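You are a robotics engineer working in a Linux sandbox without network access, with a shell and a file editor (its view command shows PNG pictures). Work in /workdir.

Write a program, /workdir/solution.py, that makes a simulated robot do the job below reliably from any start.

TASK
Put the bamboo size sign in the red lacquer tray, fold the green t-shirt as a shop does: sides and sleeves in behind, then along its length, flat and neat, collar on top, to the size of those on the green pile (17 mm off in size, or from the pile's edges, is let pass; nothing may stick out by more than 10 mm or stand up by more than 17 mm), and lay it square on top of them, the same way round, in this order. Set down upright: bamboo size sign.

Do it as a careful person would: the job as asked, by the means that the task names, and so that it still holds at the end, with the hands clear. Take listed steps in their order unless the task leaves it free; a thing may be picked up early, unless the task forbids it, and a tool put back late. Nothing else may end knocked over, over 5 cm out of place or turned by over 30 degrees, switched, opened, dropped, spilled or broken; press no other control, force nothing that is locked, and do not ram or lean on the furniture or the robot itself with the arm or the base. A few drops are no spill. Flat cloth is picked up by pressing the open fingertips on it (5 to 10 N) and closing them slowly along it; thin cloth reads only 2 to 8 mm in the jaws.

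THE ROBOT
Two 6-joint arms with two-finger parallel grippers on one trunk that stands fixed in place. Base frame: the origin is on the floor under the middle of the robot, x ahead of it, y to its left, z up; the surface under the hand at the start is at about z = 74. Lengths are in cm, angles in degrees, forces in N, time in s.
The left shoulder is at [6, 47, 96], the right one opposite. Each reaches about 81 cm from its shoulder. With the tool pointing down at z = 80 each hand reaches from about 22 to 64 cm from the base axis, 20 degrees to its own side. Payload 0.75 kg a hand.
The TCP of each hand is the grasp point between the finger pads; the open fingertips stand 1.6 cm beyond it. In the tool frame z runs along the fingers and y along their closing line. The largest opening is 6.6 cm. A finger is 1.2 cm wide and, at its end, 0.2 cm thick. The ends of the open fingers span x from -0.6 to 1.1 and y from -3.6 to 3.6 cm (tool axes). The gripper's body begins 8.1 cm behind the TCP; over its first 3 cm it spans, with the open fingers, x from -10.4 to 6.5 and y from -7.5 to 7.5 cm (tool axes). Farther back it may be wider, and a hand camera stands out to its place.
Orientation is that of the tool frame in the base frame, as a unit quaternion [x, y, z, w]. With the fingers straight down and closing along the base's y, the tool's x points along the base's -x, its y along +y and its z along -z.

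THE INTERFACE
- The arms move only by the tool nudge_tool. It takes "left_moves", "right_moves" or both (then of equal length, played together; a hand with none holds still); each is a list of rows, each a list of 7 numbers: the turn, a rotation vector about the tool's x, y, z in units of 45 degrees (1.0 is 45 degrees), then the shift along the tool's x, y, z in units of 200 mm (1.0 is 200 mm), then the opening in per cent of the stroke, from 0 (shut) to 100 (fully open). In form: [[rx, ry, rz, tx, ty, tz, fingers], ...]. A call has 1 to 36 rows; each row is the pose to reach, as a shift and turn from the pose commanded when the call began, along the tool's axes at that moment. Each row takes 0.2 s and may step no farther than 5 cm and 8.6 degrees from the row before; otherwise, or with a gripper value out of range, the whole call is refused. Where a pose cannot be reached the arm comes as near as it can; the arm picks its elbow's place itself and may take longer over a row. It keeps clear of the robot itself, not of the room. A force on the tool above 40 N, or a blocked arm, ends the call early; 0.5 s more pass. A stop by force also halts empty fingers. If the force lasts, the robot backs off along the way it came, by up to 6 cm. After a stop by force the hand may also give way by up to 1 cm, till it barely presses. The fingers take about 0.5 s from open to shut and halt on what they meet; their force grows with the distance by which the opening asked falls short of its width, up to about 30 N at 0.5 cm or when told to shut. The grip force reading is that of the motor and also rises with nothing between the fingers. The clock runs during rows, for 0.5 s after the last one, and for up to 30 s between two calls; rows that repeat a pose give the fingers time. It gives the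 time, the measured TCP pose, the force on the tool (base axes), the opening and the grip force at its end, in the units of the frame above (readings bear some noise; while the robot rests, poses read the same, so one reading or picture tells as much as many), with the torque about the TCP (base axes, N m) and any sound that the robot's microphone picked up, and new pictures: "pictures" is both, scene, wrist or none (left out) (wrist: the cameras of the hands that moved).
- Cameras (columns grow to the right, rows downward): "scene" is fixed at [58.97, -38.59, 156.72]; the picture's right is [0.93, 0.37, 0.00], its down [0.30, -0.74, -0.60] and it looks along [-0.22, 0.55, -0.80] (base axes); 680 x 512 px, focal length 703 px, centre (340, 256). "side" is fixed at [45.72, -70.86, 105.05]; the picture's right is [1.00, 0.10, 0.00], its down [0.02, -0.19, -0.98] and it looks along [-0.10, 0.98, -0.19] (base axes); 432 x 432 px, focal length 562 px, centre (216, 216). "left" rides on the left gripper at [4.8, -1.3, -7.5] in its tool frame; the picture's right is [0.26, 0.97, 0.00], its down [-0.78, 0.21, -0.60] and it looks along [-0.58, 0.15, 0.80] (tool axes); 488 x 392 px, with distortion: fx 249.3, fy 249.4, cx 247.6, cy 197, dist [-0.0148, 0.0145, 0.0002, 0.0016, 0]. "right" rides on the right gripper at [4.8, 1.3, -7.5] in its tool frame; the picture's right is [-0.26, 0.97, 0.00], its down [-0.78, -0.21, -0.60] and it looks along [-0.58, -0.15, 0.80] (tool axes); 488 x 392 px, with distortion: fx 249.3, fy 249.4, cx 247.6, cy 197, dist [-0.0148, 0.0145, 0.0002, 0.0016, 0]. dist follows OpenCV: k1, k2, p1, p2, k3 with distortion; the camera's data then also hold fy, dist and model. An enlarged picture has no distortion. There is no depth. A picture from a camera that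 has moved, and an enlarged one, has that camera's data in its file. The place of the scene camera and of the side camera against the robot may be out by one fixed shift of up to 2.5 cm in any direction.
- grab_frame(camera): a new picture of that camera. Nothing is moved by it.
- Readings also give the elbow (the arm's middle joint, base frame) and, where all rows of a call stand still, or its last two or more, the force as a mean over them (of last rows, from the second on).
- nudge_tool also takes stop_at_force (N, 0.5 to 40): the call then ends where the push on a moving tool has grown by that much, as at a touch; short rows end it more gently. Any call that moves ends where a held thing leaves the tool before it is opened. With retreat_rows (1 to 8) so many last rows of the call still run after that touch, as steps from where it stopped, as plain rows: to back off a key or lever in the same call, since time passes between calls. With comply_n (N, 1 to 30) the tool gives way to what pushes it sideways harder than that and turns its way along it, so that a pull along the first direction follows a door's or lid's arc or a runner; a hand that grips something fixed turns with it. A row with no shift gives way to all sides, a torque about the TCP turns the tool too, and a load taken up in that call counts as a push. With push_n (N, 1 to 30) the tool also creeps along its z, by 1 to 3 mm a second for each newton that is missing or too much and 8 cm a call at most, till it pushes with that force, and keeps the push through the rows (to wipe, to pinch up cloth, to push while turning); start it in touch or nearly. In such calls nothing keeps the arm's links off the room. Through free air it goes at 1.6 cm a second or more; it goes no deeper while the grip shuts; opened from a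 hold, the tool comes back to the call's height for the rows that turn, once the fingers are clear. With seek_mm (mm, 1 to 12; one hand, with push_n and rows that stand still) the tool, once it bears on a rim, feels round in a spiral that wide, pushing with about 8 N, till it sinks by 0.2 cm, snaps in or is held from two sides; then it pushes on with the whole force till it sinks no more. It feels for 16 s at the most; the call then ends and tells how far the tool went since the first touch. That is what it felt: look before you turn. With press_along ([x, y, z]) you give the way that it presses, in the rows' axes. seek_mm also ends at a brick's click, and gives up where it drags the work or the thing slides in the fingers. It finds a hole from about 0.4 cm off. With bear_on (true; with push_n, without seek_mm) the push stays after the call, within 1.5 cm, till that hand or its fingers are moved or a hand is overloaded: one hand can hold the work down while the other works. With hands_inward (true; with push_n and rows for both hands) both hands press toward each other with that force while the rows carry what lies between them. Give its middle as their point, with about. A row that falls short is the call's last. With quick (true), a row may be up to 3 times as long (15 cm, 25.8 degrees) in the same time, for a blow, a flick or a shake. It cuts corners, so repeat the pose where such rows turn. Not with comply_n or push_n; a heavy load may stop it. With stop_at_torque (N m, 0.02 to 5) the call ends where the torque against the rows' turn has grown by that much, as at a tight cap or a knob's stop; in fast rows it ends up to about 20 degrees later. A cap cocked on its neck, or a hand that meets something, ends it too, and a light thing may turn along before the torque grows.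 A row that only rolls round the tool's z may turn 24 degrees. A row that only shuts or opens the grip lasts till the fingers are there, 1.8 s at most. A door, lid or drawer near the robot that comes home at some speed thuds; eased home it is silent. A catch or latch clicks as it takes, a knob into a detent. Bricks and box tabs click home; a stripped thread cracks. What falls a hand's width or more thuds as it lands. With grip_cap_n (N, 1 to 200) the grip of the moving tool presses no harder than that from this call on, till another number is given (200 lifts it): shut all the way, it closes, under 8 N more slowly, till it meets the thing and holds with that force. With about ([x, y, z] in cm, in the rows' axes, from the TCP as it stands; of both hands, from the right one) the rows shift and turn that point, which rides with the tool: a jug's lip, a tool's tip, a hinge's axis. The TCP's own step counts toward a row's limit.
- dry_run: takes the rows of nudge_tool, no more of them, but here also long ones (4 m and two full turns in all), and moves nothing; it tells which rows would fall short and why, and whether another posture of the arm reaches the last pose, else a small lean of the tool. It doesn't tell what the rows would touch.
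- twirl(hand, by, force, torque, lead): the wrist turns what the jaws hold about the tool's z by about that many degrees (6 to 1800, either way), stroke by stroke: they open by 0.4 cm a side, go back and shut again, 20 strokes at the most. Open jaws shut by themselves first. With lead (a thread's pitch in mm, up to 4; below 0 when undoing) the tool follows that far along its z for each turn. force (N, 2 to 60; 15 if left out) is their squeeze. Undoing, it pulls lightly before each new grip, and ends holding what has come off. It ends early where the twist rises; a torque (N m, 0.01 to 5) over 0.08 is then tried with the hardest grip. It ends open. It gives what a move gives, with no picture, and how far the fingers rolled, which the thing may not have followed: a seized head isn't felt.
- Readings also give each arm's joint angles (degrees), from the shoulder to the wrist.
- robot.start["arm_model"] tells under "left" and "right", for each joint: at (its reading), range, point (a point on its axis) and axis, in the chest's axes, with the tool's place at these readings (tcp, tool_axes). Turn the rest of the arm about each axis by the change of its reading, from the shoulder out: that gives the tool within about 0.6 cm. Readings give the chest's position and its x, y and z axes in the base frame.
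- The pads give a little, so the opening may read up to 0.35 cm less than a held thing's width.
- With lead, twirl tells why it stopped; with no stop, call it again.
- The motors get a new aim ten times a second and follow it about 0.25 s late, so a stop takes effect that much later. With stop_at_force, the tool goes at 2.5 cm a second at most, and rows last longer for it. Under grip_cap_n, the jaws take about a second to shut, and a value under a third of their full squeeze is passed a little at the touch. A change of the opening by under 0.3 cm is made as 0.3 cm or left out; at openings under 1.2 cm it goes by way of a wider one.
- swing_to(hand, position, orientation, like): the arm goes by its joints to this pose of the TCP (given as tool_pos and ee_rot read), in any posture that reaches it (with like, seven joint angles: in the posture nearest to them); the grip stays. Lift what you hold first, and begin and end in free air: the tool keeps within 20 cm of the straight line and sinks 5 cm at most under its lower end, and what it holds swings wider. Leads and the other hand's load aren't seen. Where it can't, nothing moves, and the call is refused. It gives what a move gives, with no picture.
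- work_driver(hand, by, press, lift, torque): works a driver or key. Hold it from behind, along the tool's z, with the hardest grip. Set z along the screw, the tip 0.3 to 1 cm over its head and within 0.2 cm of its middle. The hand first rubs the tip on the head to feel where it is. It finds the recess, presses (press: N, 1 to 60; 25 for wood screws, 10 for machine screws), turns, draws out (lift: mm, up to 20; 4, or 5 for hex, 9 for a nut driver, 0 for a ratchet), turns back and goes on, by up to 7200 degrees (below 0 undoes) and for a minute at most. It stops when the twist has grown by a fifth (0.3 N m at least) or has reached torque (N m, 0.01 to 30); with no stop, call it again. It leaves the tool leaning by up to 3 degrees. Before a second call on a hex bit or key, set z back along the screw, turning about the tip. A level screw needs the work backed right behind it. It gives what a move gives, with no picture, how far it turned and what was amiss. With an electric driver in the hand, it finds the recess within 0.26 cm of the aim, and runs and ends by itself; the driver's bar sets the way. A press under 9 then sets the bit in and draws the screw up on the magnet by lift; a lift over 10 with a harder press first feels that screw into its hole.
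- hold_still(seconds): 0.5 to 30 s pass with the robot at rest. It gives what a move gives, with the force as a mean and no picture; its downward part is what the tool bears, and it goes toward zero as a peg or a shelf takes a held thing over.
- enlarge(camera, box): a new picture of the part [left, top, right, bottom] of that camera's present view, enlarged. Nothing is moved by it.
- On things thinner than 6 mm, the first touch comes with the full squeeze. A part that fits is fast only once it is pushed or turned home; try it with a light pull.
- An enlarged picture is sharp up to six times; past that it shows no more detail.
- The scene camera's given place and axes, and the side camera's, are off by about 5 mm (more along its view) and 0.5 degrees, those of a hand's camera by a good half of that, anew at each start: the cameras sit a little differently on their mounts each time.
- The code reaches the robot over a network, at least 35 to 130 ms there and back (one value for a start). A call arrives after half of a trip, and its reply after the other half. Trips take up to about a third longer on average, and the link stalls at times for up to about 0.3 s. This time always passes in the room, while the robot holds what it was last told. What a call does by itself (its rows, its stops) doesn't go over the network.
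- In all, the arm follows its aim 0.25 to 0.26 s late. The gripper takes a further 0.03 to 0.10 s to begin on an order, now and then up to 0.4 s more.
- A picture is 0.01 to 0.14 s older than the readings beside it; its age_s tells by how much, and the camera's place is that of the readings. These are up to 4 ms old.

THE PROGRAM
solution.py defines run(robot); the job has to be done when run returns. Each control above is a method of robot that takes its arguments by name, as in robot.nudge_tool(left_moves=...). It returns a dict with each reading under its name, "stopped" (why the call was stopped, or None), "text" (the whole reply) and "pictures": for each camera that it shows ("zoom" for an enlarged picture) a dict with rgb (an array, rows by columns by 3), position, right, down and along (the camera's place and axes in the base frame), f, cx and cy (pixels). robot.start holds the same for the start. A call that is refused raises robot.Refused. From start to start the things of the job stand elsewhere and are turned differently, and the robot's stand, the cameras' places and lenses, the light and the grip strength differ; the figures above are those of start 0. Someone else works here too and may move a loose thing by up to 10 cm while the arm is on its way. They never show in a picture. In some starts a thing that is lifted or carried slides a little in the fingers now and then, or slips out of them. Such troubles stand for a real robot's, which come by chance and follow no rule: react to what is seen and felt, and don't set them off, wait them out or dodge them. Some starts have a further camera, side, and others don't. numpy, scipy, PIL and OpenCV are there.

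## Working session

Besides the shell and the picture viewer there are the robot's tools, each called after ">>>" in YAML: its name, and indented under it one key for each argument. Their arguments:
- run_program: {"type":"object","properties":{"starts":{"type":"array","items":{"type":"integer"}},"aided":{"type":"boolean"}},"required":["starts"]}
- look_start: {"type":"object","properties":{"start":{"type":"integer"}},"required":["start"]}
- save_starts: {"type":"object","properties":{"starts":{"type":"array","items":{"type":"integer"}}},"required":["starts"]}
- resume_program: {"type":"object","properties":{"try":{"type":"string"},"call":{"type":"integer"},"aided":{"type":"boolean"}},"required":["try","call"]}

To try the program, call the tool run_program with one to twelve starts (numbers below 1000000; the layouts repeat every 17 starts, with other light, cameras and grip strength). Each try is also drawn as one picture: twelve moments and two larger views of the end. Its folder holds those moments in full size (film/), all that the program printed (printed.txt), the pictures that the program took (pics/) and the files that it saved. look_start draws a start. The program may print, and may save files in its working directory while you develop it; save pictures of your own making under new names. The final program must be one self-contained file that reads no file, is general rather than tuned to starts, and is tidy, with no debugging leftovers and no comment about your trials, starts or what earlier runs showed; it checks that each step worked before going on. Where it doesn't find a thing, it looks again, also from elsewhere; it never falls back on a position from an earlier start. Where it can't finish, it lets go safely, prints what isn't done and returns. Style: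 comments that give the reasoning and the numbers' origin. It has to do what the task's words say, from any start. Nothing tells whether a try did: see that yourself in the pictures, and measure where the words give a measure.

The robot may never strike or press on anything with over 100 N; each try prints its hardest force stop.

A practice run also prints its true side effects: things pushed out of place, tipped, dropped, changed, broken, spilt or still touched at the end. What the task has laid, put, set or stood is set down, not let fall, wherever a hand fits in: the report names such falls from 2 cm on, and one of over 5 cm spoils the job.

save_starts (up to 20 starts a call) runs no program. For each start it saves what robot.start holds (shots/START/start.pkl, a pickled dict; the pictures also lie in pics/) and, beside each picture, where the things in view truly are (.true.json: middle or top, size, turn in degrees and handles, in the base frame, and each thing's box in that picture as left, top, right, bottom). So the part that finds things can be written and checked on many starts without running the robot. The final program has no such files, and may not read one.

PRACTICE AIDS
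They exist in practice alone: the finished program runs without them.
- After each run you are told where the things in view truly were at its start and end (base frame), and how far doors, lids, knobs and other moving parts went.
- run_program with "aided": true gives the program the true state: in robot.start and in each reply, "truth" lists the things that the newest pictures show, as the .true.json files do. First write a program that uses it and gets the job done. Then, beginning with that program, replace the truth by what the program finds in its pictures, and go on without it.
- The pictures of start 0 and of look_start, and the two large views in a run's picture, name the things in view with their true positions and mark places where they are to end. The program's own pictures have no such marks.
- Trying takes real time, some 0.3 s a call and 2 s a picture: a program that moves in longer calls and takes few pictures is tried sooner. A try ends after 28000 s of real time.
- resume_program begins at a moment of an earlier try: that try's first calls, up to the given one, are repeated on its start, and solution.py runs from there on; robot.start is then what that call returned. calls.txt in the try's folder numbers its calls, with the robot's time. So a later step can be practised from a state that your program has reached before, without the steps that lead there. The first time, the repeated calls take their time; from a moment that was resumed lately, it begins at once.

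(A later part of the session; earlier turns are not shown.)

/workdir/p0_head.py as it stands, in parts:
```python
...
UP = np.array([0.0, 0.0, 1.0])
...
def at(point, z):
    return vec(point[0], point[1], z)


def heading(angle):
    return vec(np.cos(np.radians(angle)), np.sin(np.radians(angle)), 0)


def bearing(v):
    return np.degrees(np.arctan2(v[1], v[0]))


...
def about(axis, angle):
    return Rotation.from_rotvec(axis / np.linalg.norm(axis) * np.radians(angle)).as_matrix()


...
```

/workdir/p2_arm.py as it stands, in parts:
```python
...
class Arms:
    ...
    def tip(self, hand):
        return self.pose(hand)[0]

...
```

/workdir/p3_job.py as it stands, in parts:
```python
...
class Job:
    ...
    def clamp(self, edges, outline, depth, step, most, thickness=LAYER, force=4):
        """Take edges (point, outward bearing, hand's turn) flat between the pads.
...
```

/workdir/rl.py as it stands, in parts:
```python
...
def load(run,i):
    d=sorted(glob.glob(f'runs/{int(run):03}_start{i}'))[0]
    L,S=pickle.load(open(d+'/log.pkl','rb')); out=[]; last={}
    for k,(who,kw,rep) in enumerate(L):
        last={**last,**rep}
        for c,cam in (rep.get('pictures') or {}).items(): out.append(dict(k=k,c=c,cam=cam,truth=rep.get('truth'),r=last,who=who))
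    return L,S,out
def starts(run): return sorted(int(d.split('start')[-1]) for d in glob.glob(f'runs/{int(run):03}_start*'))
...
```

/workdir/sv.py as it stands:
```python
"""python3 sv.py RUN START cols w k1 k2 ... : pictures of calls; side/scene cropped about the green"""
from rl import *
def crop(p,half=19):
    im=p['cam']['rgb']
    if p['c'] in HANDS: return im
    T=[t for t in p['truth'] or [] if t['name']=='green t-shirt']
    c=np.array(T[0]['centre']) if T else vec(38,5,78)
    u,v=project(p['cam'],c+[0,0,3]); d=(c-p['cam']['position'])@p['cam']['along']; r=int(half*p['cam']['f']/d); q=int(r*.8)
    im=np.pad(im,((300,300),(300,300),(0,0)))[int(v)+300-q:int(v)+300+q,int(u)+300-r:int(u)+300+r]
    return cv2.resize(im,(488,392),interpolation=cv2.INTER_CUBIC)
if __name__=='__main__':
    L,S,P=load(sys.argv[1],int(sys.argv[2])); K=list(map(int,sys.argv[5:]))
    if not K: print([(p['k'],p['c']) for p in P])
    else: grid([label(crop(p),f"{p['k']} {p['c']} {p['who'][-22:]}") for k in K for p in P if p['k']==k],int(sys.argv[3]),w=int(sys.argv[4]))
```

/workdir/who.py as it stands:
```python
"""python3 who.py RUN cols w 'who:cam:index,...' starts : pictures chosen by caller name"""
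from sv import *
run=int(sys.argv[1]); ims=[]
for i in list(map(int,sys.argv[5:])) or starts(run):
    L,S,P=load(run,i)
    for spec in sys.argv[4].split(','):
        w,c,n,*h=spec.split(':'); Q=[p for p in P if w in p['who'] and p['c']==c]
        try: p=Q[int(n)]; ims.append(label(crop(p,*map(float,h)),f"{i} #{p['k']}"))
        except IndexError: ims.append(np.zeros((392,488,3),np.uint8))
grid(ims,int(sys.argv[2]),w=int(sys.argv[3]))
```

View /workdir/v/c.jpg

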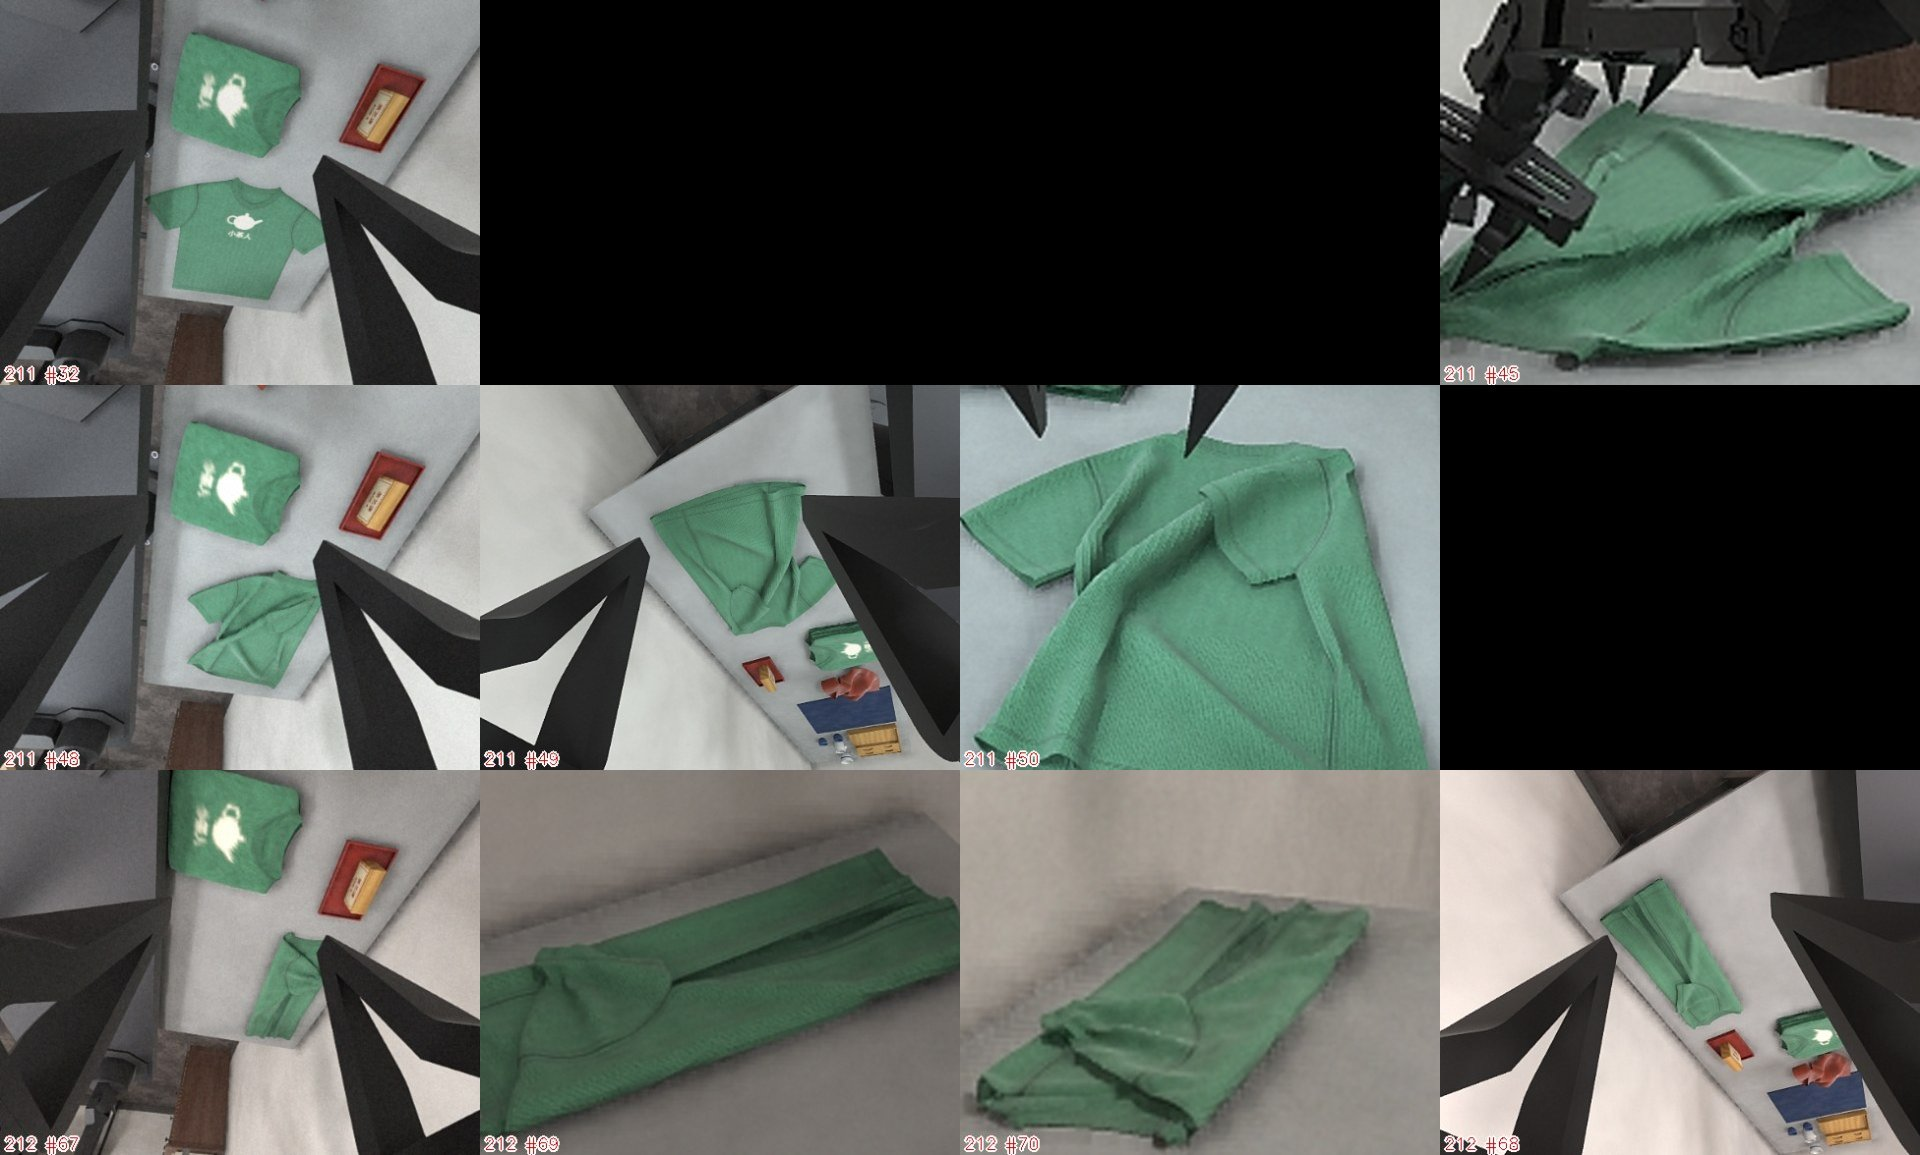

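```bash
cd /workdir && cat > t22.py <<'E'
"""hands and neck through the laying, in the true pile frame"""
from rl import *
run=int(sys.argv[1])
for i in list(map(int,sys.argv[2:])) or starts(run):
    L,S,P=load(run,i); K={s[0]:s for s in S}
    if 'return_pile' not in K or 'lay_on_pile' not in K: continue
    def T(k,n='green t-shirt'): return [t for p in P if p['k']<=k for t in p['truth'] or [] if t['name']==n and (n[0]=='g' or t['centre'][2]>76)][-1]
    p=T(K['lay_on_pile'][1],'folded green t-shirt'); y=p['yaw']+90; A=about(UP,y); f=lambda q:(np.array(q)-at(p['centre'],78.2))@A
    t=T(K['lay_on_pile'][1]); c=np.array(t['corners']); cr=c[np.argsort(c[:,0])[2:]]; cr=cr[np.argsort(-cr[:,1])]; r=[l[2] for l in L if l[0]=='lay_on_pile.clamp.shut'][-1]
    ax=cr.mean(0)-c[np.argsort(c[:,0])[:2]].mean(0); ax=heading(bearing(ax)); d=tip(r,'left')-tip(r,'right')
    o=f"{i} crease skew {(cr[0]-cr[1])@ax:.1f} grip skew {d@ax:.1f}"
    for q in [q for q in P if q['who'].endswith('lay_on_pile.snap') and q['c'] in('scene','right')][-6 if run>16 else -4:][:4]:
        l,r=f(tip(q['r'],'left')),f(tip(q['r'],'right')); n=f(T(q['k'])['neck']); g=lambda v:' '.join('%.1f'%x for x in v)
        o+=f" | h {g((l+r)/2)} d {g(l-r)} n {g(n)}"
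    print(o)
E
python3 t22.py 17; python3 t22.py 16 | cut -c1-150; grep -h "fold_first_side.pinch.shut" runs/01[3-7]*/log.txt | grep -o "w=[0-9.]* g=[0-9]*" | tr -d 'wg=' | tr ' ' ':' | paste -d/ - - | tr '\n' ' '
```

```text
200 crease skew -0.8 grip skew -0.8 | h 13.5 0.8 15.6 d 0.4 12.3 0.7 n 15.3 1.5 -2.4 | h 6.5 1.1 13.8 d 0.5 12.7 1.5 n 13.0 2.0 -2.5 | h -0.4 1.0 13.3 d 0.3 12.9 -0.0 n 9.8 1.2 0.1 | h -7.7 1.0 2.6 d 0.1 12.9 -0.7 n 7.6 0.2 0.3
201 crease skew 0.2 grip skew -0.4 | h 13.7 0.1 15.1 d -0.1 12.1 0.6 n 14.5 1.3 -2.1 | h 6.8 0.5 14.2 d 0.1 12.4 1.3 n 12.9 2.7 -2.1 | h -0.3 0.1 13.2 d -0.0 12.6 0.0 n 9.8 1.9 0.1 | h -7.5 0.3 2.5 d -0.4 12.4 -0.8 n 8.4 1.1 0.7
202 crease skew -0.9 grip skew -0.6 | h 13.8 0.2 14.6 d 0.3 11.9 0.6 n 14.5 0.7 -3.5 | h 6.9 0.6 14.4 d 0.3 12.4 2.1 n 13.9 2.8 -2.3 | h -0.1 0.1 13.1 d 0.0 12.3 -0.2 n 11.0 1.3 0.7 | h -7.4 0.2 2.5 d -0.0 12.2 -0.6 n 9.4 0.4 1.1
203 crease skew 1.1 grip skew 0.9 | h 14.0 0.1 15.8 d -0.5 12.0 0.1 n 15.6 0.8 -1.2 | h 7.1 0.4 13.7 d -0.2 12.7 1.5 n 13.6 2.3 -1.4 | h -0.0 0.2 13.3 d -0.5 13.1 0.6 n 8.5 1.5 0.3 | h -7.4 0.4 2.4 d -0.7 13.3 -0.1 n 7.3 1.4 0.9
204 crease skew 0.4 grip skew 0.5 | h 14.2 0.2 15.5 d 0.1 11.7 0.7 n 16.0 1.3 -2.6 | h 6.9 0.4 13.8 d 0.8 12.0 1.1 n 14.0 2.1 -3.0 | h 0.1 0.3 13.3 d 0.1 12.1 0.0 n 10.7 1.6 0.1 | h -7.3 0.5 2.5 d 0.2 11.7 -0.5 n 9.2 1.2 0.5
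205 crease skew -0.6 grip skew -0.4 | h 14.1 0.2 15.2 d -0.1 11.7 0.7 n 15.7 0.7 -3.4 | h 7.1 0.4 13.7 d -0.2 12.1 1.5 n 14.1 2.4 -3.5 | h 0.1 0.2 13.3 d -0.5 12.2 -0.3 n 12.0 1.9 -0.7 | h -7.2 0.3 2.4 d -0.4 12.0 -0.4 n 10.6 1.4 0.1
206 crease skew -1.2 grip skew -1.6 | h 14.3 -0.1 15.4 d -0.2 11.7 0.6 n 17.6 0.3 -2.3 | h 7.4 0.2 13.5 d 0.3 12.6 2.0 n 14.0 2.9 -3.6 | h 0.3 -0.0 13.2 d -0.1 13.0 0.3 n 11.4 1.5 0.0 | h -7.0 0.0 2.5 d -0.2 13.0 -0.6 n 10.2 1.2 0.6
208 crease skew -0.9 grip skew -1.0 | h 15.0 0.1 15.1 d 0.7 12.1 0.1 n 16.6 -0.6 -3.3 | h 8.2 0.4 14.4 d 0.9 12.4 1.8 n 13.7 2.0 -3.4 | h 1.0 -0.1 13.3 d 0.4 12.6 0.0 n 12.1 0.6 -0.5 | h -6.2 0.0 2.3 d 0.7 12.5 -0.3 n 10.6 -0.2 0.5
214 crease skew -0.4 grip skew -0.8 | h 13.8 -0.0 16.5 d 0.1 13.1 1.2 n 15.5 2.0 -0.5 | h 7.1 0.5 14.9 d 0.0 13.8 -0.2 n 13.6 1.5 -1.3 | h 0.1 0.1 13.3 d -0.4 14.2 -0.1 n 10.1 2.1 0.5 | h -7.0 0.1 2.4 d -0.9 14.0 -0.7 n 9.3 1.9 1.3
216 crease skew -0.4 grip skew -0.2 | h 14.0 0.0 15.0 d -0.5 11.4 0.6 n 16.0 1.9 -2.3 | h 6.9 0.5 14.4 d -0.4 11.9 1.5 n 12.8 3.7 -2.0 | h -0.1 0.3 13.3 d -0.5 12.0 0.1 n 8.5 3.2 0.1 | h -7.4 0.4 2.6 d -0.6 11.9 -0.7 n 7.8 3.3 0.4
100 crease skew -0.2 grip skew -0.3 | h 13.2 -0.3 16.5 d 0.3 12.6 0.9 n 14.5 1.5 -2.2 | h -0.9 -0.2 12.5 d 0.4 13.2 0.8 n 11.5 1.6 -0.1 | h -7.8 0.0 2
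102 crease skew 0.4 grip skew -0.3 | h 13.3 0.1 16.5 d 0.4 12.1 0.6 n 13.9 2.5 -2.7 | h -0.7 0.1 12.3 d 0.2 12.6 0.3 n 11.8 2.2 -0.3 | h -7.9 0.0 1.8 
103 crease skew -0.1 grip skew -0.3 | h 13.3 -0.0 16.2 d -0.5 10.6 0.6 n 16.6 -0.7 -3.4 | h -0.5 0.0 12.1 d -0.7 11.2 -0.3 n 12.4 -0.1 -3.0 | h -8.2 -
104 crease skew -0.3 grip skew -0.4 | h 13.4 0.3 17.1 d 1.0 11.8 1.0 n 17.4 -1.9 -2.3 | h -0.7 0.2 12.3 d 0.9 12.9 1.0 n 12.3 -1.3 -1.6 | h -8.3 0.1 2
105 crease skew -0.3 grip skew 0.4 | h 13.3 0.9 16.3 d 0.1 11.1 0.8 n 15.5 3.0 -3.7 | h -1.0 0.8 12.5 d 0.5 11.3 0.2 n 12.4 2.9 -2.1 | h -8.3 0.7 2.5 
106 crease skew -0.8 grip skew -1.2 | h 13.5 -0.3 16.3 d -0.5 14.1 1.2 n 14.2 2.3 -1.8 | h -0.7 -0.3 12.4 d -0.4 14.6 1.0 n 9.7 2.8 0.1 | h -7.8 -0.0 
107 crease skew -0.4 grip skew -0.6 | h 13.5 -0.2 16.5 d -0.1 12.4 0.8 n 16.6 -0.6 -2.4 | h -0.6 -0.2 12.2 d 0.1 13.5 1.4 n 12.3 0.9 -1.7 | h -7.6 0.1
108 crease skew -0.7 grip skew 0.0 | h 13.6 -0.1 16.5 d 0.8 12.6 0.6 n 15.6 0.8 -3.0 | h -0.4 -0.0 12.0 d 0.9 13.3 0.8 n 12.2 0.9 -2.2 | h -8.1 0.3 2.
109 crease skew -1.1 grip skew -0.9 | h 13.8 -0.5 17.9 d -0.8 12.5 0.9 n 15.1 -0.9 -1.9 | h -0.2 -0.4 12.5 d -0.9 13.2 0.5 n 12.4 0.8 -2.1 | h -8.0 -0
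110 crease skew -0.8 grip skew -1.3 | h 14.5 0.1 16.4 d 0.1 11.6 0.7 n 17.1 0.1 -2.8 | h 0.7 0.1 12.1 d -0.1 12.4 0.8 n 12.4 0.8 -2.6 | h -7.3 0.5 2.4
112 crease skew -0.7 grip skew -1.0 | h 13.4 -0.7 16.3 d 1.1 12.1 1.0 n 15.5 1.0 -2.7 | h -0.8 -0.9 11.4 d 1.2 13.1 2.0 n 12.2 0.9 -1.3 | h -8.0 -0.1 
0.32:30/0.67:4 0.34:19/0.37:25 0.5:4/0.59:4 0.32:30/0.32:30 0.31:26/0.35:27 0.45:6/0.22:21 0.64:4/0.7:2 0.33:26/0.3:33 0.34:33/0.36:25 0.44:6/0.34:32 0.67:4/0.33:32 0.34:23/0.36:23 0.35:22/0.35:21 0.32:30/0.32:30 0.31:25/0.78:3 0.34:25/0.35:26 0.32:33/0.32:30 0.66:0/0.7:0 0.31:26/0.35:25 0.34:25/0.34:25 0.33:31/0.33:29 0.34:25/0.34:33 0.34:33/0.31:33 0.33:25/0.33:30 0.63:3/0.72:3 0.35:21/0.38:17 0.35:30/0.32:30 0.62:3/0.62:2 0.34:26/0.36:26 0.53:4/0.49:6 0.62:4/0.35:27 0.56:5/0.22:23 0.39:25/0.53:5 0.33:30/0.74:3 0.34:33/0.34:33 0.34:33/0.36:24 0.55:4/0.59:4 0.65:3/0.68:4 0.35:22/0.66:4 0.35:26/0.35:25 0.32:33/0.36:30 0.33:27/0.79:3 0.53:4/0.55:4 0.21:27/0.36:23 0.31:27/0.47:27 0.61:2/0.27:28 0.32:24/0.38:23 0.33:33/0.33:33 0.36:21/0.36:26 0.32:24/0.21:23 0.72:3/0.32:17 0.7:3/0.68:3 0.35:22/0.42:23 0.31:33/0.33:33 0.45:6/0.59:5 0.55:3/0.6:4 0.34:27/0.37:27 0.62:4/0.59:4 0.32:33/0.32:30 0.34:21/0.36:21 0.35:28/0.32:34 0.3:33/0.2:33 0.67:3/0.62:4 0.32:33/0.32:31 0.46:5/0.72:4 
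```

```bash
cd /workdir && python3 who.py 17 6 330 'lay_on_pile.snap:scene:0,lay_on_pile.snap:scene:1,lay_on_pile.snap:scene:2,lay_on_pile.snap:left:0,lay_on_pile.snap:right:0,hand_error:left:-2' 200 203 205 208 214 216
```

```text
(no output)
```

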